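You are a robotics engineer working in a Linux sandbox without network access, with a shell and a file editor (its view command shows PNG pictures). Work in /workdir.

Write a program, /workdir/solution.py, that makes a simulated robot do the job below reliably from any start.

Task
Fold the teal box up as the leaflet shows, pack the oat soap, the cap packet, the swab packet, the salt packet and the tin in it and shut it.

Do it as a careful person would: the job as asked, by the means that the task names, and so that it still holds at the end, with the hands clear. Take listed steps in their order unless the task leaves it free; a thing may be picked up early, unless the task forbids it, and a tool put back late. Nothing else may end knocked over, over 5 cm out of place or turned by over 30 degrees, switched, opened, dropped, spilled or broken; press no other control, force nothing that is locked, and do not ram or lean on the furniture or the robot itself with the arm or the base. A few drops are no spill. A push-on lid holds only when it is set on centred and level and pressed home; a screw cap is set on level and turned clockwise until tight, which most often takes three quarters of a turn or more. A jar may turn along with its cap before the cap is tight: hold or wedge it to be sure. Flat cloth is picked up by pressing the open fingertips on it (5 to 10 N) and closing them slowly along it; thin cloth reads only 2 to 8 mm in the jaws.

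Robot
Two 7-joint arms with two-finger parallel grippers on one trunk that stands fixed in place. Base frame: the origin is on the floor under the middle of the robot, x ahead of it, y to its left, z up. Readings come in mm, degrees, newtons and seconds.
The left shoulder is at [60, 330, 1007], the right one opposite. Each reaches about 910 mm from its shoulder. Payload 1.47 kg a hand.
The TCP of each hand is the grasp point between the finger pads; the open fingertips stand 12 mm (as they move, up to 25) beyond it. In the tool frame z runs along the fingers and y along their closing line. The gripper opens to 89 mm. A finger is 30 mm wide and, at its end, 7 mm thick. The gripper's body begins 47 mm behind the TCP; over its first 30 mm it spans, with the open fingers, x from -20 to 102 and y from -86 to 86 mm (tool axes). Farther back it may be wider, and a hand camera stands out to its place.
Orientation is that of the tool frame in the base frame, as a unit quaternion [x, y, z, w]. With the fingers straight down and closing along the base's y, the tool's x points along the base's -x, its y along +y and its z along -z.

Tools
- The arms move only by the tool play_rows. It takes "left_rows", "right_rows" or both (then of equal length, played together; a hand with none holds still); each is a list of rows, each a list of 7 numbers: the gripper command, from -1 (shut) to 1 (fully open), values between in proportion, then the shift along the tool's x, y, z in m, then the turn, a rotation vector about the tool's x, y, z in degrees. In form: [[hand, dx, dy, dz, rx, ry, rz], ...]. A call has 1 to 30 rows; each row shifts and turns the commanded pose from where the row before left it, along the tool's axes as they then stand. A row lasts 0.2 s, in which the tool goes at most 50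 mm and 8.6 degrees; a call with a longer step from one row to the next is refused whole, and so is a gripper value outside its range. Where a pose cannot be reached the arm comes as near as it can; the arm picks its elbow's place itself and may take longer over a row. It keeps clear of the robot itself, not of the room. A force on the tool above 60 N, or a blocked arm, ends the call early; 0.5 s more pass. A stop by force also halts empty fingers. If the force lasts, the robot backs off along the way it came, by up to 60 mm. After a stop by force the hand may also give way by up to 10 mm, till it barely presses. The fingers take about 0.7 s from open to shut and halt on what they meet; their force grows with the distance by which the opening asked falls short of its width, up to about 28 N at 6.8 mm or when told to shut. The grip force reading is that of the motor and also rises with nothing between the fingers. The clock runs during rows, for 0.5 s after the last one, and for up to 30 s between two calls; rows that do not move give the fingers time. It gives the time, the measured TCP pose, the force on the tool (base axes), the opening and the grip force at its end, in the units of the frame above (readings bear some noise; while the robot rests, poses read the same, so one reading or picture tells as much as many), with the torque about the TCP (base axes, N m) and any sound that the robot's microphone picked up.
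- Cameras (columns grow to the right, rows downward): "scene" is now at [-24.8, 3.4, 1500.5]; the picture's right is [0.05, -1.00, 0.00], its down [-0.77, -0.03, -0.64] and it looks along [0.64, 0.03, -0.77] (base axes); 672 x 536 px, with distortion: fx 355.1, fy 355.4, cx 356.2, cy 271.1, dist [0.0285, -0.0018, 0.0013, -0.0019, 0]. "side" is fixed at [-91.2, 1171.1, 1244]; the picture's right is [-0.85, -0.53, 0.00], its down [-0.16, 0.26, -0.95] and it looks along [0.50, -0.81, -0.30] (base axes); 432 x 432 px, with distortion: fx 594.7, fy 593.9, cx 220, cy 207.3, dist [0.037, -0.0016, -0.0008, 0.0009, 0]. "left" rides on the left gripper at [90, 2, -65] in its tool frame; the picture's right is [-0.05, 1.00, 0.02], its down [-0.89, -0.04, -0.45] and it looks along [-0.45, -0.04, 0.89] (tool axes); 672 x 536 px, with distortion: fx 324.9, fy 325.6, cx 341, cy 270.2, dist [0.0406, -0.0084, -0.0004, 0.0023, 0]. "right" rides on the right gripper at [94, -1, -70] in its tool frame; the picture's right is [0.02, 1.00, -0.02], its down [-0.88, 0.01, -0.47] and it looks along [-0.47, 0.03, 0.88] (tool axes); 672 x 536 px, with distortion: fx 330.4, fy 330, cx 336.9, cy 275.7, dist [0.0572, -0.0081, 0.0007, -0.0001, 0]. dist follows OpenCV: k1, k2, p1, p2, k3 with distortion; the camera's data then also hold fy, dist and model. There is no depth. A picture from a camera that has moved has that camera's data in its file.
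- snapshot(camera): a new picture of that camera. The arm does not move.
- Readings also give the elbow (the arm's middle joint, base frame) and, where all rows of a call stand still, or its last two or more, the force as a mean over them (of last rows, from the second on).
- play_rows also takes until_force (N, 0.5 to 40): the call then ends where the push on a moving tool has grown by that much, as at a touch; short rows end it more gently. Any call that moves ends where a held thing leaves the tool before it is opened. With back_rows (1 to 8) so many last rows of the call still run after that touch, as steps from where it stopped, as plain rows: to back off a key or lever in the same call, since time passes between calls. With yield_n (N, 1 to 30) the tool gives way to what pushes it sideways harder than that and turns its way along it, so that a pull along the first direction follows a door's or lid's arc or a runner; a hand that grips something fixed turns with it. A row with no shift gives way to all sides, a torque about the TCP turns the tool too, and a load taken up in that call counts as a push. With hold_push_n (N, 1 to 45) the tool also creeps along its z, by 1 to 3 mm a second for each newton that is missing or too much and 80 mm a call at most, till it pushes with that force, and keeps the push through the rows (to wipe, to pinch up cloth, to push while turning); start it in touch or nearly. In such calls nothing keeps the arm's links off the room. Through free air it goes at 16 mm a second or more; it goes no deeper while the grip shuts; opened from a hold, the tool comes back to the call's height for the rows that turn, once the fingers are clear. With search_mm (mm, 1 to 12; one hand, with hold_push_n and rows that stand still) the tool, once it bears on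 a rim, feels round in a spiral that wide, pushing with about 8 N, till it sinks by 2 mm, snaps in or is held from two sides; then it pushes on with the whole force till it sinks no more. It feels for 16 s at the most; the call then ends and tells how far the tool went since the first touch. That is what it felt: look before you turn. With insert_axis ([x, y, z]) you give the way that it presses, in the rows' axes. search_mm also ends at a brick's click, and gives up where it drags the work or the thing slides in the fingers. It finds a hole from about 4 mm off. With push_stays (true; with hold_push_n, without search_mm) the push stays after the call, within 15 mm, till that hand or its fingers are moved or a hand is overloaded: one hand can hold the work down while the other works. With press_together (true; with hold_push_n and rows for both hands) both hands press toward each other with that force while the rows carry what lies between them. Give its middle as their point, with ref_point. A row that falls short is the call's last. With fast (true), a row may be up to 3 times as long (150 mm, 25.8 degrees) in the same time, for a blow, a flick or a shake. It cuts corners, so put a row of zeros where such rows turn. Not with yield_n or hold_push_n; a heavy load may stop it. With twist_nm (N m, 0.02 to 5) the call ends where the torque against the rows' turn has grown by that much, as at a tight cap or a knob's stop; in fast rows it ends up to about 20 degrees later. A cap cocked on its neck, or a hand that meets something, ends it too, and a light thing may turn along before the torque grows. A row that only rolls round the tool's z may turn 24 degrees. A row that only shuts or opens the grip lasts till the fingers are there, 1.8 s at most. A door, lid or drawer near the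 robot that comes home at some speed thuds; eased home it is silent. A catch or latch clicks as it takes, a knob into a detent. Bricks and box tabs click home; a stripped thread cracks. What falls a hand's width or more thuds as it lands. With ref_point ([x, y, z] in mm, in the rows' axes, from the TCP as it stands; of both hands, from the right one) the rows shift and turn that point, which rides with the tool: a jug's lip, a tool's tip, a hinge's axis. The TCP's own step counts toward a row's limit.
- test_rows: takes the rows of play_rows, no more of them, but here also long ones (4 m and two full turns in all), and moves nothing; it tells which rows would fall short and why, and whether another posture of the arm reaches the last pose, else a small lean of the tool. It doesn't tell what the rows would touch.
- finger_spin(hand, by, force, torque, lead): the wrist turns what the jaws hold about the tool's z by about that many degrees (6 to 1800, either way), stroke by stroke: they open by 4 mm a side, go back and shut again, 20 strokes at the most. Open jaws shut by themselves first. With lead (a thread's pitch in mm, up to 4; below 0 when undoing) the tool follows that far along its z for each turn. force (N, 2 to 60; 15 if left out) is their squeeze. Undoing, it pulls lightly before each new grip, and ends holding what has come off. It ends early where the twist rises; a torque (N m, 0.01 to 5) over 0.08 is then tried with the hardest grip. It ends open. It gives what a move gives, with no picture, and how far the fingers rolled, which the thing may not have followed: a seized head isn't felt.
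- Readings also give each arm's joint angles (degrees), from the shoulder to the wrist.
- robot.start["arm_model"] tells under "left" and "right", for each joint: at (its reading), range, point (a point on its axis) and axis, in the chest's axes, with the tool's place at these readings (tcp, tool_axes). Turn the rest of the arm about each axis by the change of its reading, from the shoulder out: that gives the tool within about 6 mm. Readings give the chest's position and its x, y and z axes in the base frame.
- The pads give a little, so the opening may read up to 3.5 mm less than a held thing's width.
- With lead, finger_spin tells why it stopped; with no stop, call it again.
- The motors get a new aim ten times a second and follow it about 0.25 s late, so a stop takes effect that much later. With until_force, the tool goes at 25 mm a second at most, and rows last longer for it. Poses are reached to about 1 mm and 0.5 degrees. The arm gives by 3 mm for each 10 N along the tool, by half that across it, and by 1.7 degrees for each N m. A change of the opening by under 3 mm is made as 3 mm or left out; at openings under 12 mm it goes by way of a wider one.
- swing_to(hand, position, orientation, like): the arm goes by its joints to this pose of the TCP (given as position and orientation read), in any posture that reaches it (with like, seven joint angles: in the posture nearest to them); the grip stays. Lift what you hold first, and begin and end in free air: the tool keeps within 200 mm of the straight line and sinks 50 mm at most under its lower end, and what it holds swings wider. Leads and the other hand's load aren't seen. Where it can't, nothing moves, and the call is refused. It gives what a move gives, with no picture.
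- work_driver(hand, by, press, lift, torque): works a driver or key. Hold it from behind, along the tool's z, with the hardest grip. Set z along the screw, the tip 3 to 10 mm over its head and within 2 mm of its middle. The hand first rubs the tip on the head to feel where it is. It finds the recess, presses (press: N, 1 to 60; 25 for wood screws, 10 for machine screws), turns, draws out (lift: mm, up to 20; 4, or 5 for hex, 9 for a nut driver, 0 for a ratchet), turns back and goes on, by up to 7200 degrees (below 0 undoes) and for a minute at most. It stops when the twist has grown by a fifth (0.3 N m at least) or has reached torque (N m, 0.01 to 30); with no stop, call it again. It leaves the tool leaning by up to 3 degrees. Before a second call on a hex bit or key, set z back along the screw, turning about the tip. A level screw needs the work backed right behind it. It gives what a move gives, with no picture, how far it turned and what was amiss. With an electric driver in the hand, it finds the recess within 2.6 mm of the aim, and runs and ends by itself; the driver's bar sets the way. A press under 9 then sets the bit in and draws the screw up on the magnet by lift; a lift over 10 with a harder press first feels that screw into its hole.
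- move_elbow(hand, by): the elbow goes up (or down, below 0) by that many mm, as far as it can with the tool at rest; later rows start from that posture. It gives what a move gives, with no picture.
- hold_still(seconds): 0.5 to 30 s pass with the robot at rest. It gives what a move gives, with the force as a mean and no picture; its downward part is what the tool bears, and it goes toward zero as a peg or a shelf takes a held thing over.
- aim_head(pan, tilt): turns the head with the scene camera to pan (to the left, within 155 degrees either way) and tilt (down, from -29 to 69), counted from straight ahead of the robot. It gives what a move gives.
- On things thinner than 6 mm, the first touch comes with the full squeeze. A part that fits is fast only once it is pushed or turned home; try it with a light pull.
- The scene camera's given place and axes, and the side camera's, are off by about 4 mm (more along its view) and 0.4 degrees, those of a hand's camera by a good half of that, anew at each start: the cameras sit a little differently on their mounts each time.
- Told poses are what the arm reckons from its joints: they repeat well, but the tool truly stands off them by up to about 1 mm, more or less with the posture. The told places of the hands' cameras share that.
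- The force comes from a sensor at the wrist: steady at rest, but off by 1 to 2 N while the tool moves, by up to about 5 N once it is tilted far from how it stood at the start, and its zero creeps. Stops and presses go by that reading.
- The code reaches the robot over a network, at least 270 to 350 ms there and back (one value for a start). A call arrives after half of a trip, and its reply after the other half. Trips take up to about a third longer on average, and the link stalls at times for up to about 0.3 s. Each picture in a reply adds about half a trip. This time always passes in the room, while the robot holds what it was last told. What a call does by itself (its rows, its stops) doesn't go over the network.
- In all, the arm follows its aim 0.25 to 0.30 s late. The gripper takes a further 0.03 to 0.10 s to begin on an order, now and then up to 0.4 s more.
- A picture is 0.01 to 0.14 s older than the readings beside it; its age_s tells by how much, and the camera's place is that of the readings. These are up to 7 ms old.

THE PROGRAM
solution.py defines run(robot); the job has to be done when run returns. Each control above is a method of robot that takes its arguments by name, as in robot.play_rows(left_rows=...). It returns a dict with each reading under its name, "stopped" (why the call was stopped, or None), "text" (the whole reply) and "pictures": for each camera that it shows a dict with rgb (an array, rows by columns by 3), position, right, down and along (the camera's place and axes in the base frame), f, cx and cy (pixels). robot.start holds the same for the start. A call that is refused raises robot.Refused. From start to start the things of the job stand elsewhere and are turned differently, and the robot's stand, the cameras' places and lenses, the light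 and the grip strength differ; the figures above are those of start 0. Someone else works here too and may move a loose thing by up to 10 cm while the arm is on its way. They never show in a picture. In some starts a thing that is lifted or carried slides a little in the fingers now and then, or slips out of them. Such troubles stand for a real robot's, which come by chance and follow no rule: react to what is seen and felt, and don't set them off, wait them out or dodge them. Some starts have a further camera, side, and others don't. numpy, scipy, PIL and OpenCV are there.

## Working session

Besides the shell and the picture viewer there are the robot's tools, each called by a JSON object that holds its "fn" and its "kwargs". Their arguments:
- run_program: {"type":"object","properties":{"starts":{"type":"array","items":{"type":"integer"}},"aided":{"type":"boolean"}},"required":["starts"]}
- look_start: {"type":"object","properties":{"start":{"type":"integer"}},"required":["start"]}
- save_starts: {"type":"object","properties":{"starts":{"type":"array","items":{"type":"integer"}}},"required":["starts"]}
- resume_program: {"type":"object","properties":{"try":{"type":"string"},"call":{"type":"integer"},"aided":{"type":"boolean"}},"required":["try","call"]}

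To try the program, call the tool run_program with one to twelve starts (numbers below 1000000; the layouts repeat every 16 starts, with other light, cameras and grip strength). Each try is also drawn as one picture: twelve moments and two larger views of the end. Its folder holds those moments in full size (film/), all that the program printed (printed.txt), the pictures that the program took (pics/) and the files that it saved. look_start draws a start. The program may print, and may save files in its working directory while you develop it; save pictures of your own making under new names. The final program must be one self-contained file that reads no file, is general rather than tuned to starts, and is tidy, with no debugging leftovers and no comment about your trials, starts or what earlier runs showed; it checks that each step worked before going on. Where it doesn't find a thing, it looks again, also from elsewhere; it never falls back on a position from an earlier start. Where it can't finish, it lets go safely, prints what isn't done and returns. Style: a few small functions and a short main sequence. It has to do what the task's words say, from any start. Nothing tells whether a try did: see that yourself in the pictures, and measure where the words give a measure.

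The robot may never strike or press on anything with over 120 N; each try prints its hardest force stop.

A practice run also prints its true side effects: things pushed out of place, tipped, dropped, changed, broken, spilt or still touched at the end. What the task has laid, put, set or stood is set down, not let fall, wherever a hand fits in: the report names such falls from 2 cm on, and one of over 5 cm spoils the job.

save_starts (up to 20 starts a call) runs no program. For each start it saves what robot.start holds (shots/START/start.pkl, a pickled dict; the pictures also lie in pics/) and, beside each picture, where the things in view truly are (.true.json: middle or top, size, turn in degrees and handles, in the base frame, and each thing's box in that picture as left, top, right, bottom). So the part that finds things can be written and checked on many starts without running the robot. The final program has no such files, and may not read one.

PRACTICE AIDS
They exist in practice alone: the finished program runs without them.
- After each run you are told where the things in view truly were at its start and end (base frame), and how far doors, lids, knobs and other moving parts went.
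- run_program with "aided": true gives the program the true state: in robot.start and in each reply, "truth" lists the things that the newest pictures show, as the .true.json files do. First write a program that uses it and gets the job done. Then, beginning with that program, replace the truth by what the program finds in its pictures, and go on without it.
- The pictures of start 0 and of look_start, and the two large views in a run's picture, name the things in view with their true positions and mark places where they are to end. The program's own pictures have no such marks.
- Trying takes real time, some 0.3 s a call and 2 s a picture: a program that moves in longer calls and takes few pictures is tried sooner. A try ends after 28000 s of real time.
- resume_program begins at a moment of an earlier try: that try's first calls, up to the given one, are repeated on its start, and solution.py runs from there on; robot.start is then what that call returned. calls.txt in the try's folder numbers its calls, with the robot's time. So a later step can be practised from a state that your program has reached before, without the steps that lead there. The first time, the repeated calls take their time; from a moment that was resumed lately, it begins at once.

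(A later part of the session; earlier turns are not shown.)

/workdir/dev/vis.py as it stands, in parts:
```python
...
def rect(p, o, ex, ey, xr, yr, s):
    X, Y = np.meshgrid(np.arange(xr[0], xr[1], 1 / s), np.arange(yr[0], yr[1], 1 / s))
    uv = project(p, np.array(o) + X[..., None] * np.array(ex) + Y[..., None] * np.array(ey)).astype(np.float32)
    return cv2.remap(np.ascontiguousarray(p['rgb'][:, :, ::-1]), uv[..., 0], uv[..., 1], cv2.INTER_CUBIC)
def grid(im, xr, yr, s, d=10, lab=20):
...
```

View /workdir/tmp/a.png

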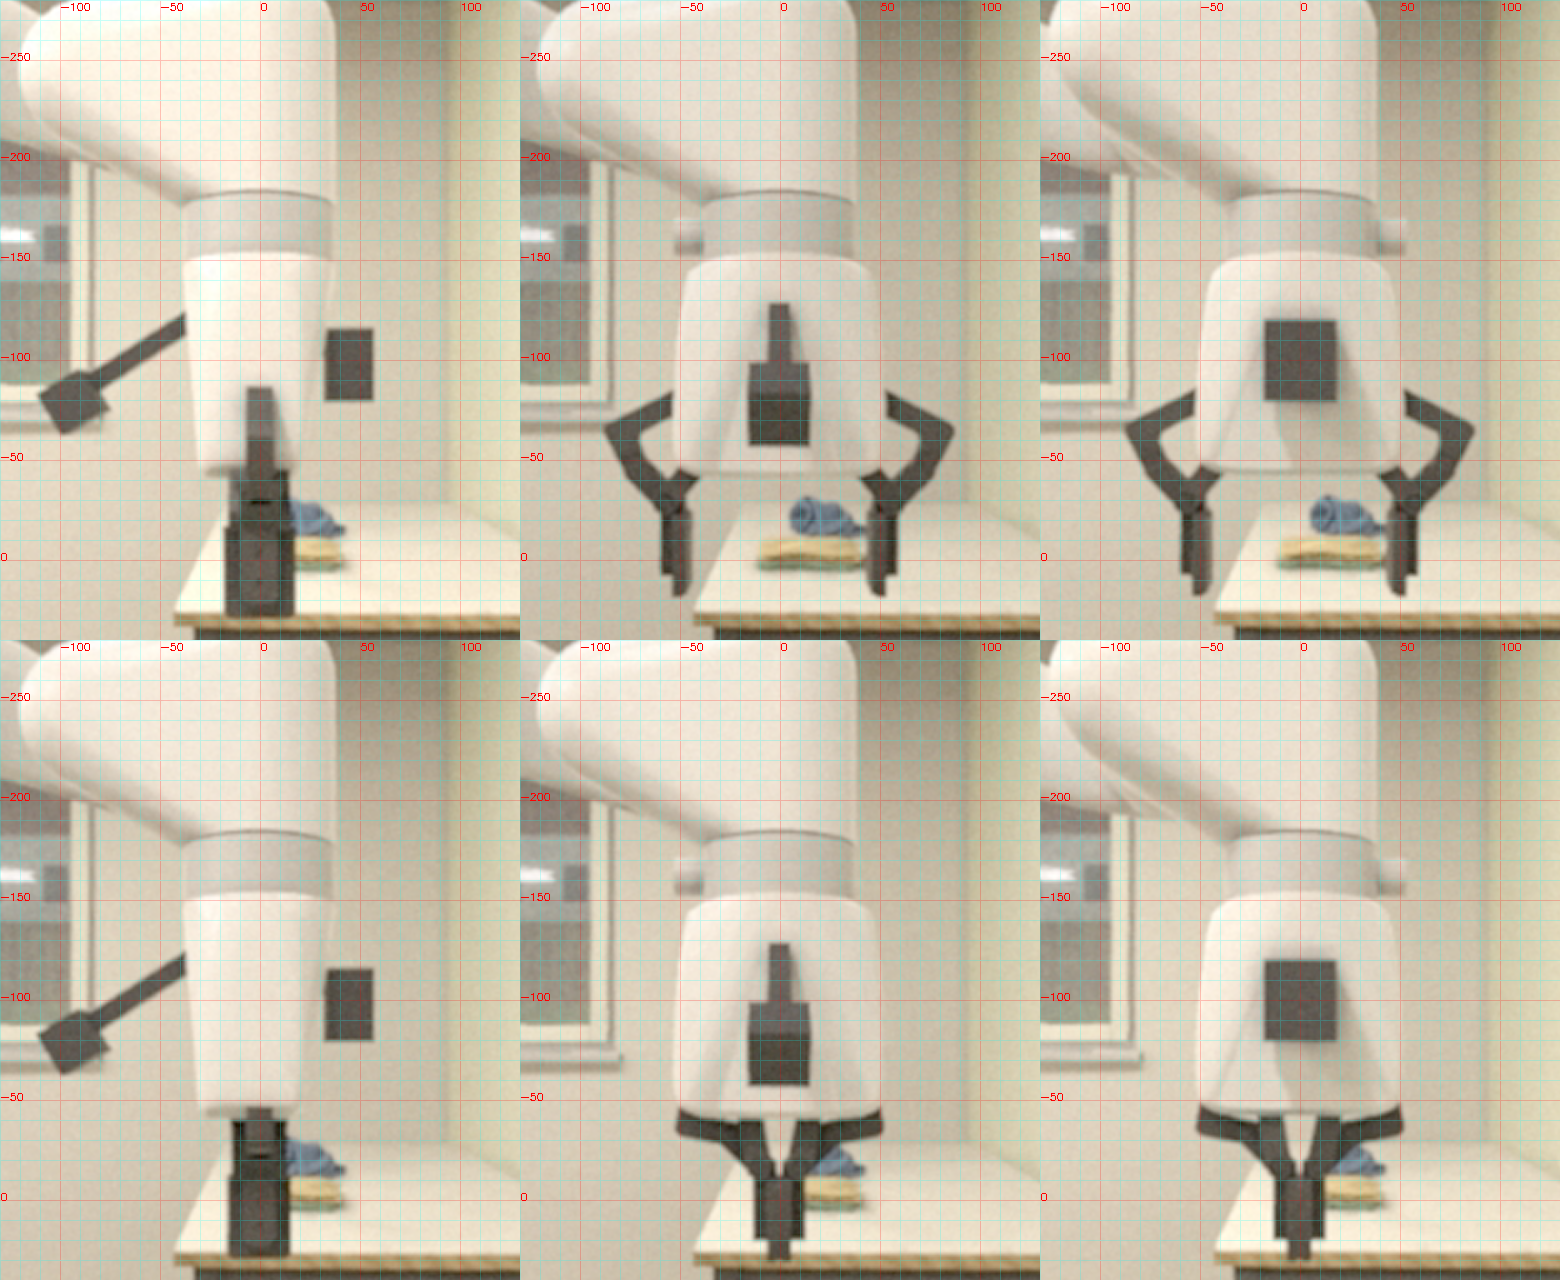

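View /workdir/tmp/b.png

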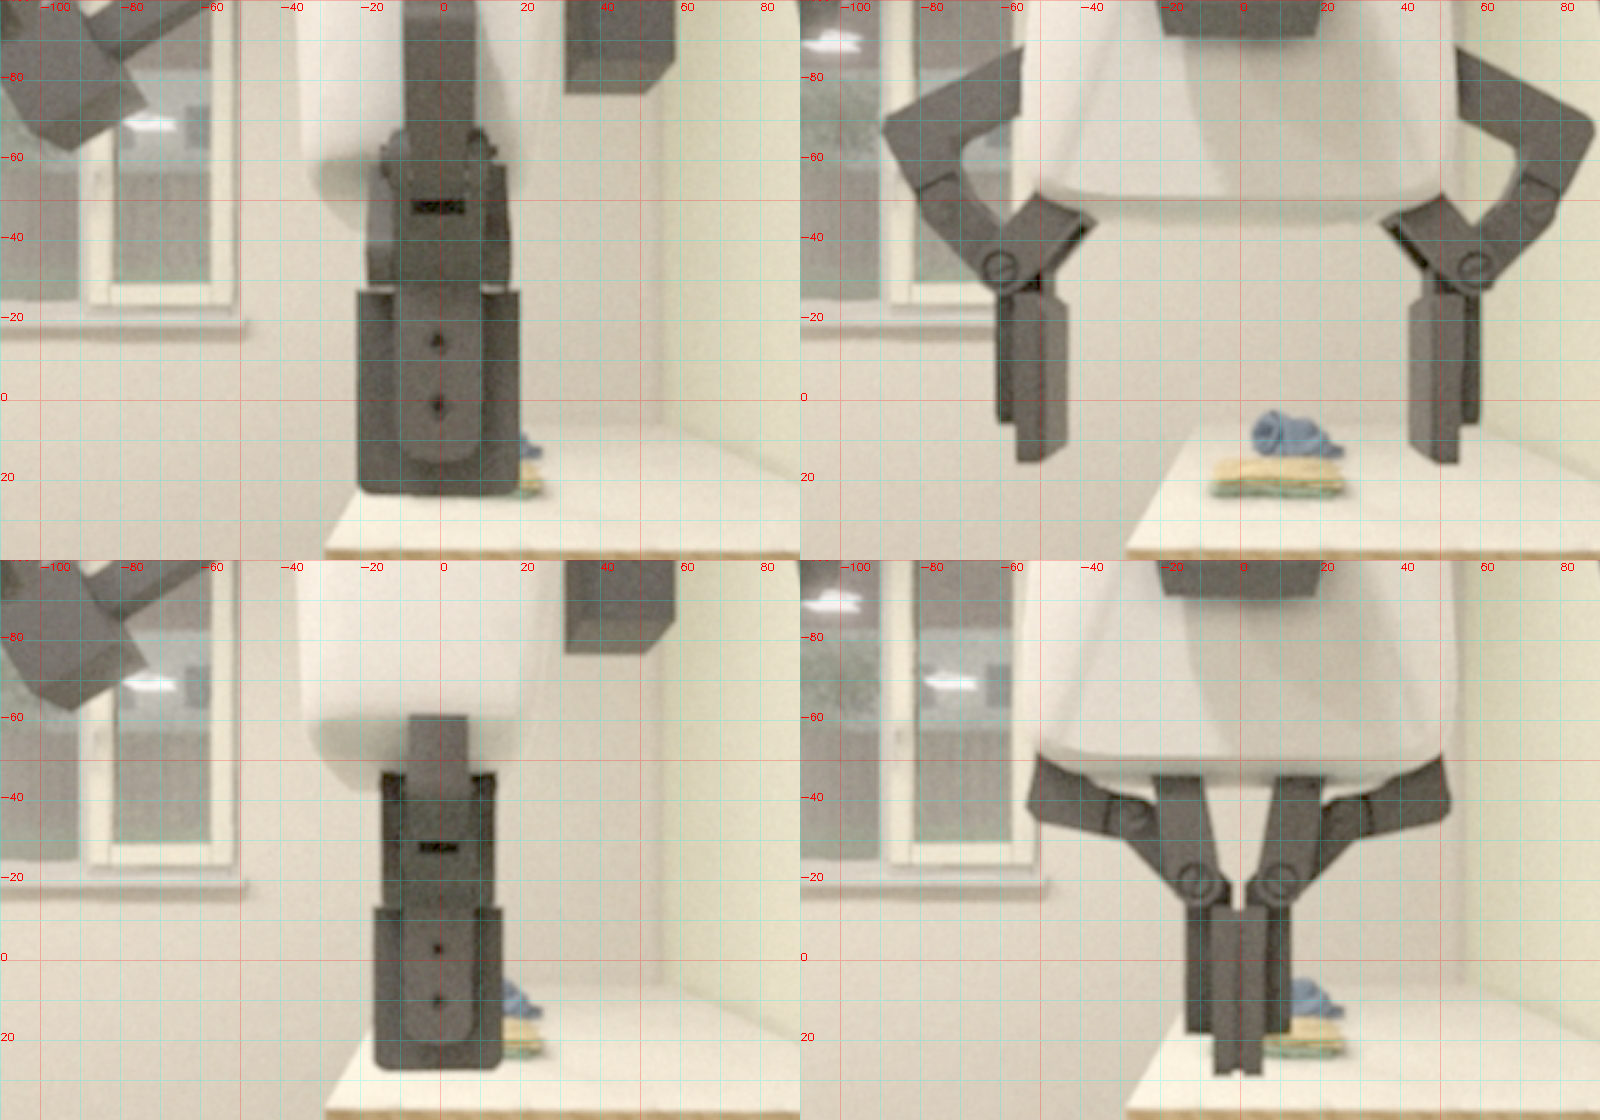

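```bash
cd /workdir/dev; python3 -c "
from vis import *
R='../runs/003_start0/'
B=Rot.from_euler('z',27.2,degrees=True)
ex,ey=B.apply([0,1,0]),B.apply([1,0,0])
def v(k,xr,yr,s):
    p=pickle.load(open(R+f'top{k}.pkl','rb'))['pictures']['left']
    return grid(rect(p,[583.3,25,745],ex,ey,xr,yr,s),xr,yr,s)
cv2.imwrite('../tmp/a.png',np.vstack([v(0,(-220,380),(-150,150),3),np.hstack([v(4,(-220,-70),(-150,50),4),v(5,(70,220),(-150,50),4),v(6,(220,370),(-150,50),4)])]))
"
```

```text
(no output)
```

View /workdir/tmp/a.png

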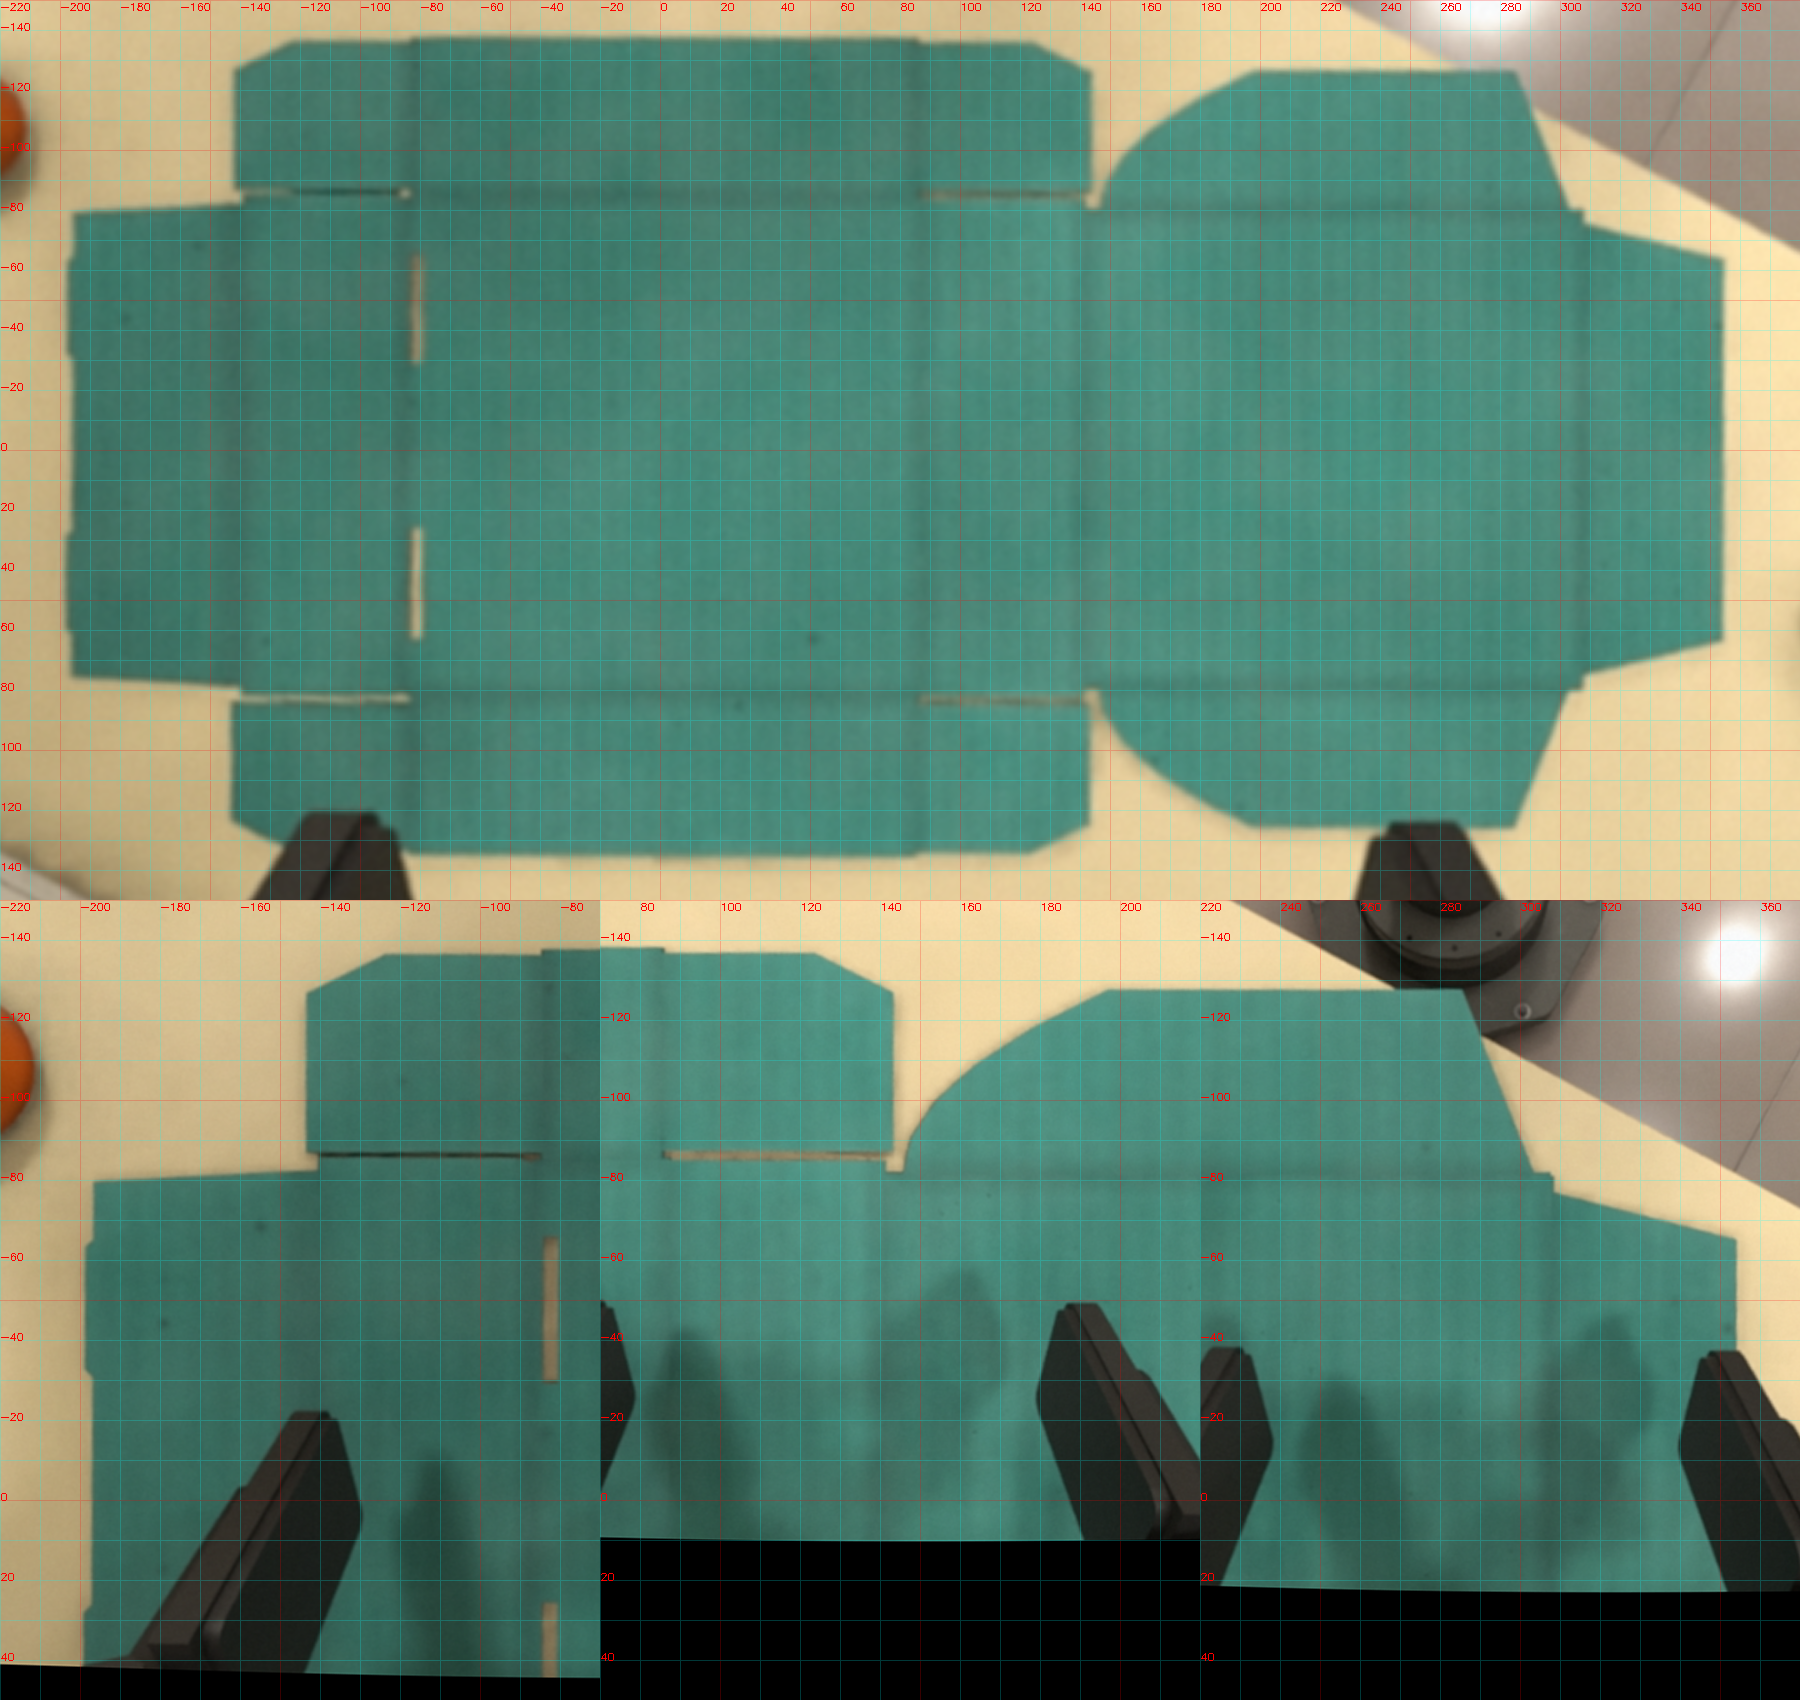

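```bash
cd /workdir/dev; cat > lib1.py <<'EOF'
import pickle
import numpy as np
import cv2
from scipy.spatial.transform import Rotation as Rot

np.set_printoptions(suppress=True, precision=1, linewidth=200)
DOWN = Rot.from_quat([0, 1, 0, 0])
def rz(a): return Rot.from_euler('z', a, degrees=True)
def ry(a): return Rot.from_euler('y', a, degrees=True)
def rx(a): return Rot.from_euler('x', a, degrees=True)
def vec(*a): return np.array(a, float)
def sind(a): return np.sin(np.radians(a))
def cosd(a): return np.cos(np.radians(a))
def tip_z(gap): return float(np.interp(gap, [0, 11, 22, 44, 67, 89], [24.3, 25.1, 24.9, 23.3, 19.2, 12]))
LOG = open('log.txt', 'w')
def log(*a): print(*a, file=LOG, flush=True)

class Hand:
    def __init__(s, bot, name):
        s.bot, s.name = bot, name
        s.sync(); s.gap = s.read('finger_gap')
    def read(s, key): return s.bot.last[f'{s.name}_{key}']
    def measured(s): return np.array(s.read('position'), float), Rot.from_quat(s.read('orientation'))
    def force(s): return np.array(s.read('force'), float)
    def sync(s): s.p, s.R = s.measured()
    def path(s, poses, step=45, turn=8):
        out, p0, R0 = [], s.p, s.R
        for p1, R1 in poses:
            p1 = np.asarray(p1, float); R1 = R0 if R1 is None else R1
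            rv = (R0.inv() * R1).as_rotvec(degrees=True)
            n = int(max(1, np.ceil(np.linalg.norm(p1 - p0) / step), np.ceil(np.linalg.norm(rv) / turn)))
            out += [(p0 + (p1 - p0) * i / n, R0 * Rot.from_rotvec(rv * i / n, degrees=True)) for i in range(1, n + 1)]
            p0, R0 = p1, R1
        return out
    def go(s, p, R=None, gap=None, step=45, turn=8, wait=0, **kw):
        return s.through([(p, R)], gap, step, turn, wait, **kw)
    def through(s, poses, gap=None, step=45, turn=8, wait=0, **kw):
        if gap is not None: s.gap = gap
        path = s.path(poses, step, turn)
        return s.bot.play({s: path + path[-1:] * wait}, **kw)
    def by(s, d, **kw): return s.go(s.p + d, **kw)
    def swing(s, p, R, like):
        s.bot.last = s.bot.r.swing_to(hand=s.name, position=[float(x) for x in p], orientation=[float(x) for x in R.as_quat()], like=like)
        s.bot.last = s.bot.r.hold_still(seconds=.5)
        s.sync()
    def st(s, tag=''):
        log(tag, 't', s.bot.last['t'], s.name, 'cmd', s.p, 'is', s.read('position'), 'F', s.read('force'), 'gap', s.read('finger_gap'), 'q', [round(q) for q in s.read('joint angles')])

class Bot:
    def __init__(s, robot):
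        s.r = robot; s.last = robot.start
        if 'left_position' not in s.last: s.last = robot.hold_still(seconds=.5)
        s.L, s.R = Hand(s, 'left'), Hand(s, 'right')
        s.k = 0
    def play(s, paths, **kw):
        n = max(len(p) for p in paths.values())
        for i in range(0, n, 30):
            args = {}
            for h, path in paths.items():
                rows = []
                for k in range(i, min(n, i + 30)):
                    p, R = path[min(k, len(path) - 1)]
                    rows.append([float(x) for x in (np.clip(h.gap / 44.4 - 1, -1, 1), *(h.R.inv().apply(p - h.p) / 1000), *(h.R.inv() * R).as_rotvec(degrees=True))])
                    h.p, h.R = p, R
                args[h.name + '_rows'] = rows
            s.last = s.r.play_rows(**args, **kw)
            extra = s.last['text'].split('head pan, tilt')[1].split('\n')[1:]
            if extra: log('   !!', ' '.join(extra)[:300])
            short = any(np.linalg.norm(h.p - h.measured()[0]) > 15 for h in paths)
            if s.last['stopped'] or short:
                for h in paths: h.sync()
                return False
        return True
    def snap(s, cam, name=None):
        r = s.r.snapshot(camera=cam)
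        if name: pickle.dump((s.last, r), open(name + '.pkl', 'wb'))
        return r['pictures'][cam]
    def truth(s):
        return {t['name'].replace('teal box ', ''): t for t in s.last.get('truth', [])}
    def tl(s, tag=''):
        T = s.truth()
        ab = lambda n: ''.join(w[0].upper() for w in n.split())
        b = T.get('teal box', {})
        log(tag, 't', s.last['t'], 'box', b.get('centre'), b.get('yaw'), b.get('tilt'), ' '.join(f"{ab(n)}={t['now']:g}" for n, t in sorted(T.items()) if 'now' in t))
EOF
cat > e3.py <<'EOF'
def run(robot):
    b = Bot(robot); L, R = b.L, b.R
    c = vec(583, 25, 743); B = rz(27.2)
    P = lambda x, y, z: c + B.apply([x, y, z])
    L.go(P(20, 60, 150), B * rz(200) * DOWN * rz(30), gap=0); L.st()
    RL = B * rx(-20) * rz(270) * DOWN
    L.go(P(20, 60, 45), RL); L.st()
    L.go(P(20, 60, 10), step=3, until_force=3); L.by([0, 0, -7], wait=2); L.st('hold')
    RR = B * rz(90) * DOWN
    R.go(P(-160, -60, 150), RR, gap=0); R.st()
    R.go(P(-155, -60, 40)); R.st()
    R.go(P(-155, -60, 10), step=3, until_force=3); R.st('touch')
    z0 = R.p[2] - 743
    R.go(P(-155, -60, z0 + .3), wait=2); R.st()
    b.snap('right', 'a0')
    R.go(P(-130, -60, z0 + .3), step=1.5, until_force=3); R.st('edge'); b.tl()
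    x0 = B.inv().apply(R.p - c)[0]; log('x0', x0)
    r = -x0 - 6.5 - 83.4 - 1
    for a in (0, 3, 6, 10, 15, 20, 25, 30):
        R.go(P(-83.4 - 6.5 - r * cosd(a), -60, z0 + .3 + r * sind(a) * .9), step=2, wait=2); R.st(a); b.tl()
    b.snap('right', 'a1'); b.snap('scene')
    R.by(B.apply([-15, 0, 0]), wait=2); R.st('off'); b.tl()
EOF
cat lib1.py e3.py > ../solution.py
cat > /workdir/dev/last.sh <<'EOF'
#!/bin/bash
cd /workdir/runs; for d in $(ls -d * | sort -n | tail -${1:-1}); do echo "== $d"; cat $d/log.txt; done; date
EOF
chmod +x last.sh
```

```text
(no output)
```

{"fn": "run_program", "kwargs": {"starts": [0], "aided": true}}

```text
start 0: the program ran to its end; ended at 41 s after 21 calls; force stops 0; side effects: none; picture: runs/004_start0/film.png
truly, at the start (base frame, mm): teal box middle [584.0, 24.0, 744.0], turned 27.0 degrees; oat soap middle [700.0, 462.0, 752.0], turned 68.0 degrees; teal box inside top [583.0, 25.0, 745.0], turned 27.0 degrees; cap packet middle [617.0, -381.0, 752.0], turned -132.0 degrees; swab packet middle [457.0, 432.0, 752.0], turned 65.0 degrees; salt packet middle [766.0, -243.0, 753.0], turned 56.0 degrees; tin middle [596.0, -233.0, 752.0], turned 86.0 degrees; teal box left lid wing middle [389.0, 181.0, 744.0], turned to 0.0 degrees (shut 90.0, open 0.0); teal box lid middle [481.0, 224.0, 744.0], turned to 0.0 degrees (shut 90.0, open 0.0); teal box left back ear middle [434.0, 75.0, 744.0], turned to 0.0 degrees (shut 90.0, open 0.0); teal box lid flap middle [432.0, 319.0, 744.0], turned to 0.0 degrees (shut 90.0, open 0.0); teal box back wall middle [531.0, 126.0, 744.0], turned to -0.0 degrees (shut 90.0, open 0.0); teal box right lid wing middle [569.0, 274.0, 744.0], turned to 0.0 degrees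 (shut 90.0, open 0.0); teal box right back ear middle [630.0, 176.0, 744.0], turned to 0.0 degrees (shut 90.0, open 0.0); teal box left side middle [485.0, -26.0, 744.0], turned to -0.0 degrees (shut 90.0, open 0.0); teal box right side middle [682.0, 75.0, 744.0], turned to -0.0 degrees (shut 90.0, open 0.0)
truly, at the end (base frame, mm): teal box middle [584.0, 25.0, 744.0], turned 27.0 degrees; oat soap middle [700.0, 462.0, 752.0], turned 68.0 degrees; teal box inside top [583.0, 26.0, 745.0], turned 27.0 degrees; cap packet middle [617.0, -381.0, 752.0], turned -132.0 degrees; swab packet middle [457.0, 432.0, 752.0], turned 65.0 degrees; salt packet middle [766.0, -243.0, 753.0], turned 56.0 degrees; tin middle [596.0, -233.0, 752.0], turned 86.0 degrees; teal box left front ear middle [538.0, -127.0, 744.0], turned to 0.0 degrees (shut 90.0, open 0.0); teal box left side middle [486.0, -26.0, 744.0], turned to -0.0 degrees (shut 90.0, open 0.0); teal box back wall middle [531.0, 126.0, 744.0], turned to -0.0 degrees (shut 90.0, open 0.0); teal box front wall middle [636.0, -77.0, 744.0], turned to 0.0 degrees (shut 90.0, open 0.0); teal box lid middle [481.0, 224.0, 744.0], turned to 0.0 degrees (shut 90.0, open 0.0); teal box wall top middle [650.0, -103.0, 744.0], turned to -0.0 degrees (shut 90.0, open 0.0); teal box left back ear middle [434.0, 75.0, 744.0], turned to 0.0 degrees (shut 90.0, open 0.0); teal box inner wall middle [663.0, -129.0, 744.0], turned to -0.0 degrees (shut 90.0, open 0.0); teal box right back ear middle [630.0, 176.0, 744.0], turned to 0.0 degrees (shut 90.0, open 0.0)
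truly, parts that move: teal box left lid wing turns from 90 (shut) to 0 (open) degrees: 0 at the start, 0 to 0 on the way, 0 at the end; teal box lid turns from 90 (shut) to 0 (open) degrees: 0 at the start, 0 to 0 on the way, 0 at the end; teal box left back ear turns from 90 (shut) to 0 (open) degrees: 0 at the start, 0 to 0 on the way, 0 at the end; teal box lid flap turns from 90 (shut) to 0 (open) degrees: 0 at the start, 0 to 0 on the way, 0 at the end; teal box back wall turns from 90 (shut) to 0 (open) degrees: -0 at the start, -0 to -0 on the way, -0 at the end; teal box right lid wing turns from 90 (shut) to 0 (open) degrees: 0 at the start, 0 to 0 on the way, 0 at the end; teal box right back ear turns from 90 (shut) to 0 (open) degrees: 0 at the start, 0 to 0 on the way, 0 at the end; teal box left side turns from 90 (shut) to 0 (open) degrees: -0 at the start, -0 to -0 on the way, -0 at the end
```

```bash
/workdir/dev/last.sh
```

```text
== 004_start0
 t 2.7 left cmd [487.7 145.  989.5] is [487.7, 145.0, 989.5] F [-0.4, 0.0, 0.4] gap 0.0 q [152, -100, -46, 107, -87, 135, -175]
 t 3.8 left cmd [493.6 141.3 974.3] is [493.6, 141.3, 974.3] F [0.5, 0.1, 0.2] gap 0.0 q [152, -103, -46, 109, -90, 134, -175]
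hold t 12.1 left cmd [509.5 139.2 893.8] is [509.3, 138.8, 893.2] F [0.2, -0.2, -0.1] gap 0.0 q [143, -102, -62, 111, -90, 120, -175]
 t 15.9 right cmd [ 468.1 -101.5  893. ] is [467.9, -100.9, 892.6] F [0.2, 0.0, -0.2] gap 0.0 q [21, 5, 9, 124, -1, 51, 93]
 t 17.4 right cmd [472.6 -99.2 783. ] is [472.8, -99.0, 782.3] F [0.1, 0.3, 0.0] gap 0.0 q [22, 18, 8, 128, -4, 34, 96]
   !! stopped in row 7 (right hand): the force on the tool changed by as much as was asked; the commanded pose now lies on the row's line, as far along as the tool got
touch t 19.7 right cmd [472.7 -98.7 766.9] is [472.7, -98.7, 766.9] F [0.0, 0.0, 0.1] gap 0.0 q [22, 20, 7, 128, -5, 32, 96]
 t 21.2 right cmd [472.6 -99.2 767.2] is [472.6, -99.8, 767.0] F [-0.1, 0.0, 0.1] gap 0.0 q [22, 20, 7, 128, -5, 32, 96]
   !! stopped in row 11 (right hand): the force on the tool changed by as much as was asked; the commanded pose now lies on the row's line, as far along as the tool got
edge t 24.7 right cmd [483.9 -93.3 768.4] is [483.9, -93.3, 768.4] F [0.1, 0.0, 1.4] gap 0.0 q [22, 22, 7, 125, -5, 33, 96]
 t 24.7 box [584.0, 25.0, 744.0] 27.0 0 BW=-0 FW=0 IW=-0 LBE=0 LFE=0 LS=-0 L=0 RBE=0 WT=-0
x0 -142.21584736421113
0 t 26.1 right cmd [484.8 -92.9 767.2] is [484.2, -93.2, 767.9] F [-2.4, -0.9, 4.3] gap 0.0 q [22, 22, 7, 125, -5, 34, 96]
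 t 26.1 box [584.0, 25.0, 744.0] 27.0 0 BW=-0 FW=0 IW=-0 LBE=0 LFE=0 LS=-0 L=0 RBE=0 WT=-0
3 t 27.8 right cmd [484.9 -92.9 769.6] is [484.0, -93.3, 768.6] F [0.1, -0.1, 0.8] gap 0.0 q [22, 22, 7, 125, -5, 34, 96]
 t 27.8 box [584.0, 25.0, 744.0] 27.0 0 BW=-0 FW=0 IW=-0 LBE=0 LFE=0 LS=-0 L=0 RBE=0 WT=-0
6 t 29.4 right cmd [485.1 -92.8 772. ] is [485.1, -93.3, 770.7] F [-0.1, 0.0, 0.1] gap 0.0 q [22, 22, 7, 125, -5, 34, 96]
 t 29.4 box [584.0, 25.0, 744.0] 27.0 0 BW=-0 FW=0 IW=-0 LBE=0 LFE=0 LS=-0 L=0 RBE=0 WT=-0
10 t 31.1 right cmd [485.5 -92.6 775.2] is [485.0, -93.5, 774.1] F [-0.1, 0.0, 0.0] gap 0.0 q [22, 21, 7, 125, -5, 34, 96]
 t 31.1 box [584.0, 25.0, 744.0] 27.0 0 BW=-0 FW=0 IW=-0 LBE=0 LFE=0 LS=-0 L=0 RBE=0 WT=-0
15 t 33.0 right cmd [486.4 -92.1 779.2] is [486.2, -92.5, 778.4] F [0.0, -0.1, 0.0] gap 0.0 q [22, 21, 7, 124, -5, 35, 96]
 t 33.0 box [584.0, 25.0, 744.0] 27.0 0 BW=-0 FW=0 IW=-0 LBE=0 LFE=0 LS=-0 L=0 RBE=0 WT=-0
20 t 34.9 right cmd [487.6 -91.5 783. ] is [487.3, -92.8, 781.6] F [0.1, 0.1, 0.0] gap 0.0 q [22, 21, 7, 124, -5, 36, 95]
 t 34.9 box [584.0, 25.0, 744.0] 27.0 0 BW=-0 FW=0 IW=-0 LBE=0 LFE=0 LS=-0 L=0 RBE=0 WT=-0
25 t 36.7 right cmd [489.1 -90.7 786.7] is [488.8, -91.2, 785.1] F [0.0, 0.0, -0.1] gap 0.0 q [22, 20, 7, 124, -5, 36, 95]
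 t 36.7 box [584.0, 25.0, 744.0] 27.0 0 BW=-0 FW=0 IW=-0 LBE=0 LFE=0 LS=-0 L=0 RBE=0 WT=-0
30 t 38.6 right cmd [490.9 -89.8 790.3] is [490.7, -90.2, 789.2] F [0.0, 0.0, -0.1] gap 0.0 q [22, 20, 7, 123, -4, 37, 95]
 t 38.6 box [584.0, 25.0, 744.0] 27.0 0 BW=-0 FW=0 IW=-0 LBE=0 LFE=0 LS=-0 L=0 RBE=0 WT=-0
off t 41.0 right cmd [477.6 -96.6 790.3] is [477.4, -97.6, 788.8] F [0.0, 0.0, -0.1] gap 0.0 q [22, 18, 8, 126, -4, 36, 95]
 t 41.0 box [584.0, 25.0, 744.0] 27.0 0 BW=-0 FW=0 IW=-0 LBE=0 LFE=0 LS=-0 L=0 RBE=0 WT=-0
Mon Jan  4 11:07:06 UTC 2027
```

```bash
cd /workdir/dev; python3 - <<'EOF'
s=open('lib1.py').read()
old=s[s.index("    def path(s, poses"):s.index("    def go(s, p")]
new='''    def split(s, R):
        z = R.apply([0, 0, 1.])
        ax = np.cross([0, 0, -1.], z); n = np.linalg.norm(ax)
        lean = ax / n * np.degrees(np.arctan2(n, -z[2])) if n > 1e-9 else np.zeros(3)
        x = (Rot.from_rotvec(lean, degrees=True).inv() * R).apply([-1., 0, 0])
        return lean, np.degrees(np.arctan2(x[1], x[0]))
    def yaw_now(s):
        sg = 1 if s.name == 'left' else -1
        p, R = s.measured()
        d = p - R.apply([0, 0, 247]) - s.read('elbow')
        return sg * s.read('joint angles')[6] + 180 + np.degrees(np.arctan2(d[1], d[0]))
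    def path(s, poses, step=45, turn=8):
        near = lambda a, b: b + (a - b + 180) % 360 - 180
        out, p0 = [], s.p
        l0, y0 = s.split(s.R); y0 = near(y0, s.yaw_now())
        for p1, R1 in poses:
            p1 = np.asarray(p1, float)
            l1, y1 = (l0, y0) if R1 is None else s.split(R1)
            y1 = near(y1, y0)
            if abs(y1 - y0) > 40:
                d = p1 - R1.apply([0, 0, 247]) - [60, 330 if s.name == 'left' else -330, 0]
                y1 = near(y1, 180 + np.degrees(np.arctan2(d[1], d[0])))
            n = int(max(1, np.ceil(np.linalg.norm(p1 - p0) / step), np.ceil(np.hypot(np.linalg.norm(l1 - l0), y1 - y0) / turn)))
            while True:
                seg = [(p0 + (p1 - p0) * f, Rot.from_rotvec(l0 + (l1 - l0) * f, degrees=True) * rz(y0 + (y1 - y0) * f) * DOWN) for f in np.arange(n + 1) / n]
                if max((a[1].inv() * b[1]).magnitude() for a, b in zip(seg, seg[1:])) < np.radians(8.5): break
                n += 1
            out += seg[1:]
            p0, l0, y0 = p1, l1, y1
        return out
    def home(s, p, yaw=180):
        sg = 1 if s.name == 'left' else -1
        az = np.degrees(np.arctan2(p[1] - sg * 330, p[0] - 60))
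        s.swing(p, rz(yaw) * DOWN, [float(x) for x in (-sg * az, 0, 0, 115, 0, 65, sg * (yaw - az - 180))])
'''
open('lib1.py','w').write(s.replace(old,new))
EOF
cat > e3.py <<'EOF'
def run(robot):
    b = Bot(robot); L, R = b.L, b.R
    c = vec(583, 25, 743); B = rz(27.2)
    P = lambda x, y, z: c + B.apply([x, y, z])
    L.home([450, 250, 980], 150); R.home([450, -250, 980], 180); L.st(); R.st()
    RL = B * rx(-20) * rz(180) * DOWN
    L.go(P(20, 65, 150), RL, gap=0); L.st()
    L.go(P(20, 65, 45), RL); L.st()
    L.go(P(20, 65, 10), step=3, until_force=3); L.by([0, 0, -7], wait=2); L.st('hold')
    RR = B * ry(-3) * rz(90) * DOWN
    off = RR.apply([0, 44.4, 12]); log(B.inv().apply(off))
    T = lambda x, y, z: P(x, y, z) - off
    R.go(T(-145, -60, 120), RR, gap=89); R.st()
    R.go(T(-145, -60, 10)); R.st()
    R.go(T(-145, -60, -10), step=3, until_force=3); R.st('touch')
    z0 = R.p[2] + off[2] - 743; log(z0)
    R.go(T(-145, -60, z0 - .3), wait=2); R.st()
    for x in (-140, -138, -137, -136, -135, -134):
        R.go(T(x, -60, z0 - .3), wait=2); R.st(x); log(B.inv().apply(R.measured()[0] + off - c))
    b.snap('right', 'a0')
    r = 134 - 83.4
    for a in (0, 3, 6, 10, 15, 20, 25, 30):
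        R.go(T(-83.4 - r * cosd(a), -60, z0 + r * sind(a) * .9), step=2, wait=2); R.st(a); b.tl()
    b.snap('right', 'a1'); b.snap('scene')
    R.by(B.apply([-15, 0, 0]), wait=2); R.st('off'); b.tl()
EOF
cat lib1.py e3.py > ../solution.py
```

```text
(no output)
```

{"fn": "run_program", "kwargs": {"starts": [0], "aided": true}}

```text
start 0: the program ran to its end; ended at 51 s after 30 calls; force stops 0; side effects: guest box is still touched; picture: runs/005_start0/film.png
truly, at the start (base frame, mm): teal box middle [584.0, 24.0, 744.0], turned 27.0 degrees; oat soap middle [700.0, 462.0, 752.0], turned 68.0 degrees; teal box inside top [583.0, 25.0, 745.0], turned 27.0 degrees; cap packet middle [617.0, -381.0, 752.0], turned -132.0 degrees; swab packet middle [457.0, 432.0, 752.0], turned 65.0 degrees; salt packet middle [766.0, -243.0, 753.0], turned 56.0 degrees; tin middle [596.0, -233.0, 752.0], turned 86.0 degrees; teal box left lid wing middle [389.0, 181.0, 744.0], turned to 0.0 degrees (shut 90.0, open 0.0); teal box lid middle [481.0, 224.0, 744.0], turned to 0.0 degrees (shut 90.0, open 0.0); teal box left back ear middle [434.0, 75.0, 744.0], turned to 0.0 degrees (shut 90.0, open 0.0); teal box lid flap middle [432.0, 319.0, 744.0], turned to 0.0 degrees (shut 90.0, open 0.0); teal box back wall middle [531.0, 126.0, 744.0], turned to -0.0 degrees (shut 90.0, open 0.0); teal box right lid wing middle [569.0, 274.0, 744.0], turned to 0.0 degrees (shut 90.0, open 0.0); teal box right back ear middle [630.0, 176.0, 744.0], turned to 0.0 degrees (shut 90.0, open 0.0); teal box left side middle [485.0, -26.0, 744.0], turned to -0.0 degrees (shut 90.0, open 0.0); teal box right side middle [682.0, 75.0, 744.0], turned to -0.0 degrees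 (shut 90.0, open 0.0)
truly, at the end (base frame, mm): teal box middle [584.0, 24.0, 744.0], turned 27.0 degrees; oat soap middle [700.0, 462.0, 752.0], turned 68.0 degrees; teal box inside top [583.0, 25.0, 745.0], turned 27.0 degrees; cap packet middle [617.0, -381.0, 752.0], turned -132.0 degrees; swab packet middle [457.0, 432.0, 752.0], turned 65.0 degrees; salt packet middle [766.0, -243.0, 753.0], turned 56.0 degrees; tin middle [596.0, -233.0, 752.0], turned 86.0 degrees; teal box back wall middle [531.0, 126.0, 744.0], turned to 0.0 degrees (shut 90.0, open 0.0); teal box left front ear middle [538.0, -127.0, 744.0], turned to 0.0 degrees (shut 90.0, open 0.0); teal box left side middle [485.0, -26.0, 744.0], turned to 0.0 degrees (shut 90.0, open 0.0); teal box right back ear middle [630.0, 176.0, 744.0], turned to 0.0 degrees (shut 90.0, open 0.0); teal box right side middle [682.0, 75.0, 744.0], turned to 0.0 degrees (shut 90.0, open 0.0); teal box front wall middle [636.0, -77.0, 744.0], turned to -0.0 degrees (shut 90.0, open 0.0); teal box wall top middle [650.0, -103.0, 744.0], turned to 0.0 degrees (shut 90.0, open 0.0); teal box left back ear middle [434.0, 75.0, 744.0], turned to 0.0 degrees (shut 90.0, open 0.0); teal box inner wall middle [663.0, -129.0, 744.0], turned to 0.0 degrees (shut 90.0, open 0.0)
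truly, parts that move: teal box left lid wing turns from 90 (shut) to 0 (open) degrees: 0 at the start, 0 to 0 on the way, 0 at the end; teal box lid turns from 90 (shut) to 0 (open) degrees: 0 at the start, 0 to 0 on the way, -0 at the end; teal box left back ear turns from 90 (shut) to 0 (open) degrees: 0 at the start, 0 to 0 on the way, 0 at the end; teal box lid flap turns from 90 (shut) to 0 (open) degrees: 0 at the start, 0 to 0 on the way, 0 at the end; teal box back wall turns from 90 (shut) to 0 (open) degrees: -0 at the start, -0 to -0 on the way, 0 at the end; teal box right lid wing turns from 90 (shut) to 0 (open) degrees: 0 at the start, 0 to 0 on the way, 0 at the end; teal box right back ear turns from 90 (shut) to 0 (open) degrees: 0 at the start, 0 to 0 on the way, 0 at the end; teal box left side turns from 90 (shut) to 0 (open) degrees: -0 at the start, -0 to -0 on the way, 0 at the end
```

```bash
/workdir/dev/last.sh
```

```text
== 005_start0
 t 9.5 left cmd [450.1 249.8 979.9] is [450.1, 249.8, 979.8] F [0.0, 0.2, 0.2] gap 88.8 q [12, -14, 0, 130, 0, 65, -18]
 t 9.5 right cmd [ 450.2 -249.9  980.1] is [450.2, -249.9, 980.1] F [-0.1, -0.1, 0.1] gap 88.8 q [13, -14, -1, 130, 0, 64, 12]
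 t 12.1 left cmd [571.1  92.  893. ] is [572.0, 91.8, 893.1] F [-0.5, -0.2, 0.0] gap 0.0 q [16, 14, 6, 118, 21, 35, 33]
 t 13.5 left cmd [571.1  92.  788. ] is [571.7, 91.7, 789.0] F [-0.7, 0.0, 0.1] gap 0.0 q [15, 26, 9, 120, 26, 21, 26]
   !! stopped in row 9 (left hand): the force on the tool changed by as much as was asked; the commanded pose now lies on the row's line, as far along as the tool got
hold t 17.7 left cmd [571.9  92.6 762. ] is [572.2, 92.7, 767.9] F [-4.1, 1.6, 10.4] gap 0.0 q [14, 29, 10, 120, 28, 18, 24]
[-43.7   0.  -14.3]
 t 20.3 right cmd [520.3 -74.7 877.3] is [520.1, -74.1, 878.0] F [0.0, -0.1, 0.2] gap 88.8 q [21, 15, 8, 115, -3, 48, 94]
 t 21.8 right cmd [520.3 -74.7 767.3] is [520.8, -74.0, 768.0] F [0.1, 0.0, 0.1] gap 88.8 q [23, 27, 6, 118, -6, 32, 96]
   !! stopped in row 5 (right hand): the force on the tool changed by as much as was asked; the commanded pose now lies on the row's line, as far along as the tool got
touch t 23.7 right cmd [520.7 -74.5 757.3] is [520.7, -74.5, 757.3] F [-0.2, -0.3, 0.8] gap 88.8 q [23, 28, 6, 118, -6, 31, 96]
-0.007270874241612546
 t 25.1 right cmd [520.3 -74.7 757. ] is [520.8, -74.4, 757.4] F [-0.1, -0.3, 0.4] gap 88.8 q [23, 28, 6, 118, -6, 31, 96]
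-140 t 26.6 right cmd [524.8 -72.4 757. ] is [524.9, -72.4, 757.2] F [-0.4, -0.9, 2.4] gap 88.8 q [23, 29, 6, 117, -6, 32, 96]
[-139.9  -60.1   -0.1]
-138 t 28.0 right cmd [526.6 -71.5 757. ] is [526.1, -71.7, 756.9] F [-1.5, -1.3, 3.4] gap 88.8 q [23, 29, 6, 116, -6, 32, 96]
[-138.5  -60.    -0.4]
-137 t 29.5 right cmd [527.5 -71.  757. ] is [527.3, -70.8, 757.2] F [-0.9, -0.4, 1.2] gap 88.8 q [23, 29, 6, 116, -6, 32, 96]
[-137.   -59.7   -0.1]
-136 t 31.0 right cmd [528.3 -70.6 757. ] is [527.7, -70.7, 757.1] F [-2.6, -0.6, 2.7] gap 88.8 q [23, 29, 6, 116, -6, 32, 96]
[-136.6  -59.8   -0.2]
-135 t 32.5 right cmd [529.2 -70.1 757. ] is [528.9, -70.3, 758.3] F [-3.5, -1.0, 4.2] gap 89.3 q [23, 29, 6, 116, -6, 33, 96]
[-135.4  -60.     1. ]
-134 t 33.9 right cmd [530.1 -69.6 757. ] is [529.2, -70.0, 758.3] F [-3.4, -2.1, 5.0] gap 89.3 q [23, 30, 6, 115, -6, 33, 96]
[-135.   -59.9    1. ]
0 t 35.8 right cmd [530.1 -69.6 757.3] is [529.2, -70.0, 758.3] F [-3.6, -2.1, 5.2] gap 89.3 q [23, 30, 6, 115, -6, 33, 96]
 t 35.8 box [584.0, 24.0, 744.0] 27.0 0 BW=-0 FW=0 IW=0 LBE=0 LFE=0 LS=-0 RBE=0 RS=0 WT=-0
3 t 37.5 right cmd [530.2 -69.6 759.7] is [530.0, -69.7, 759.2] F [0.0, 0.0, 0.2] gap 88.8 q [23, 29, 6, 116, -6, 32, 96]
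 t 37.5 box [584.0, 24.0, 744.0] 27.0 0 BW=0 FW=-0 IW=-0 LBE=0 LFE=0 LS=-0 RBE=0 RS=0 WT=-0
6 t 39.1 right cmd [530.4 -69.5 762.1] is [530.4, -70.0, 761.4] F [0.1, 0.0, 0.1] gap 88.8 q [23, 29, 6, 116, -6, 33, 96]
 t 39.1 box [584.0, 24.0, 744.0] 27.0 0 BW=0 FW=-0 IW=-0 LBE=0 LFE=0 LS=-0 RBE=0 RS=0 WT=-0
10 t 40.8 right cmd [530.8 -69.3 765.2] is [530.9, -69.1, 765.0] F [0.0, -0.1, -0.1] gap 88.8 q [23, 29, 6, 116, -6, 33, 96]
 t 40.8 box [584.0, 24.0, 744.0] 27.0 0 BW=0 FW=-0 IW=0 LBE=0 LFE=0 LS=-0 RBE=0 RS=0 WT=-0
15 t 42.5 right cmd [531.7 -68.8 769.1] is [532.1, -69.2, 768.5] F [0.0, -0.1, 0.0] gap 88.8 q [23, 28, 6, 115, -6, 34, 96]
 t 42.5 box [584.0, 24.0, 744.0] 27.0 0 BW=0 FW=-0 IW=0 LBE=0 LFE=0 LS=-0 RBE=0 RS=0 WT=-0
20 t 44.4 right cmd [532.8 -68.2 772.9] is [532.8, -68.3, 772.8] F [-0.1, 0.0, -0.1] gap 88.8 q [23, 28, 6, 115, -5, 34, 96]
 t 44.4 box [584.0, 24.0, 744.0] 27.0 0 BW=0 FW=-0 IW=0 LBE=0 LFE=0 LS=-0 RBE=0 RS=0 WT=0
25 t 46.2 right cmd [534.3 -67.5 776.5] is [534.4, -67.4, 776.0] F [0.0, -0.1, -0.1] gap 88.8 q [23, 28, 6, 114, -5, 35, 96]
 t 46.2 box [584.0, 24.0, 744.0] 27.0 0 BW=0 FW=-0 IW=0 LBE=0 LFE=0 LS=-0 RBE=0 RS=0 WT=0
30 t 48.1 right cmd [536.2 -66.5 780.1] is [536.4, -66.2, 779.8] F [-0.1, 0.0, 0.0] gap 88.8 q [23, 28, 6, 114, -5, 36, 96]
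 t 48.1 box [584.0, 24.0, 744.0] 27.0 0 BW=0 FW=-0 IW=0 LBE=0 LFE=0 LS=-0 RBE=0 RS=0 WT=0
off t 50.6 right cmd [522.8 -73.4 780.1] is [522.9, -73.4, 779.5] F [0.1, 0.1, 0.1] gap 88.8 q [23, 26, 6, 118, -5, 34, 96]
 t 50.6 box [584.0, 24.0, 744.0] 27.0 0 BW=0 FW=-0 IW=0 LBE=0 LFE=0 LS=0 RBE=0 RS=0 WT=0
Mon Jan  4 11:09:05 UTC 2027
```

```bash
cd /workdir/dev; python3 -c "
from vis import *
import glob
ims=[]
for i in range(16):
    d=pickle.load(open(f'../shots/{i}/start.pkl','rb'))
    z=json.load(open(f'../shots/{i}/pics/000_scene.true.json'))['things'][0]['foot_top_z'][0]
    xr,yr=(-700,700),(-1000,-50)
    im=grid(rect(d['pictures']['scene'],[0,0,z],[0,-1,0],[-1,0,0],xr,yr,1/3),xr,yr,1/3,100,200)
    cv2.putText(im,str(i),(40,40),0,1,(255,0,0),2)
    ims.append(im)
cv2.imwrite('../tmp/a.png',np.vstack([np.hstack(ims[4*r:4*r+4]) for r in range(4)]))
"
```

```text
(no output)
```

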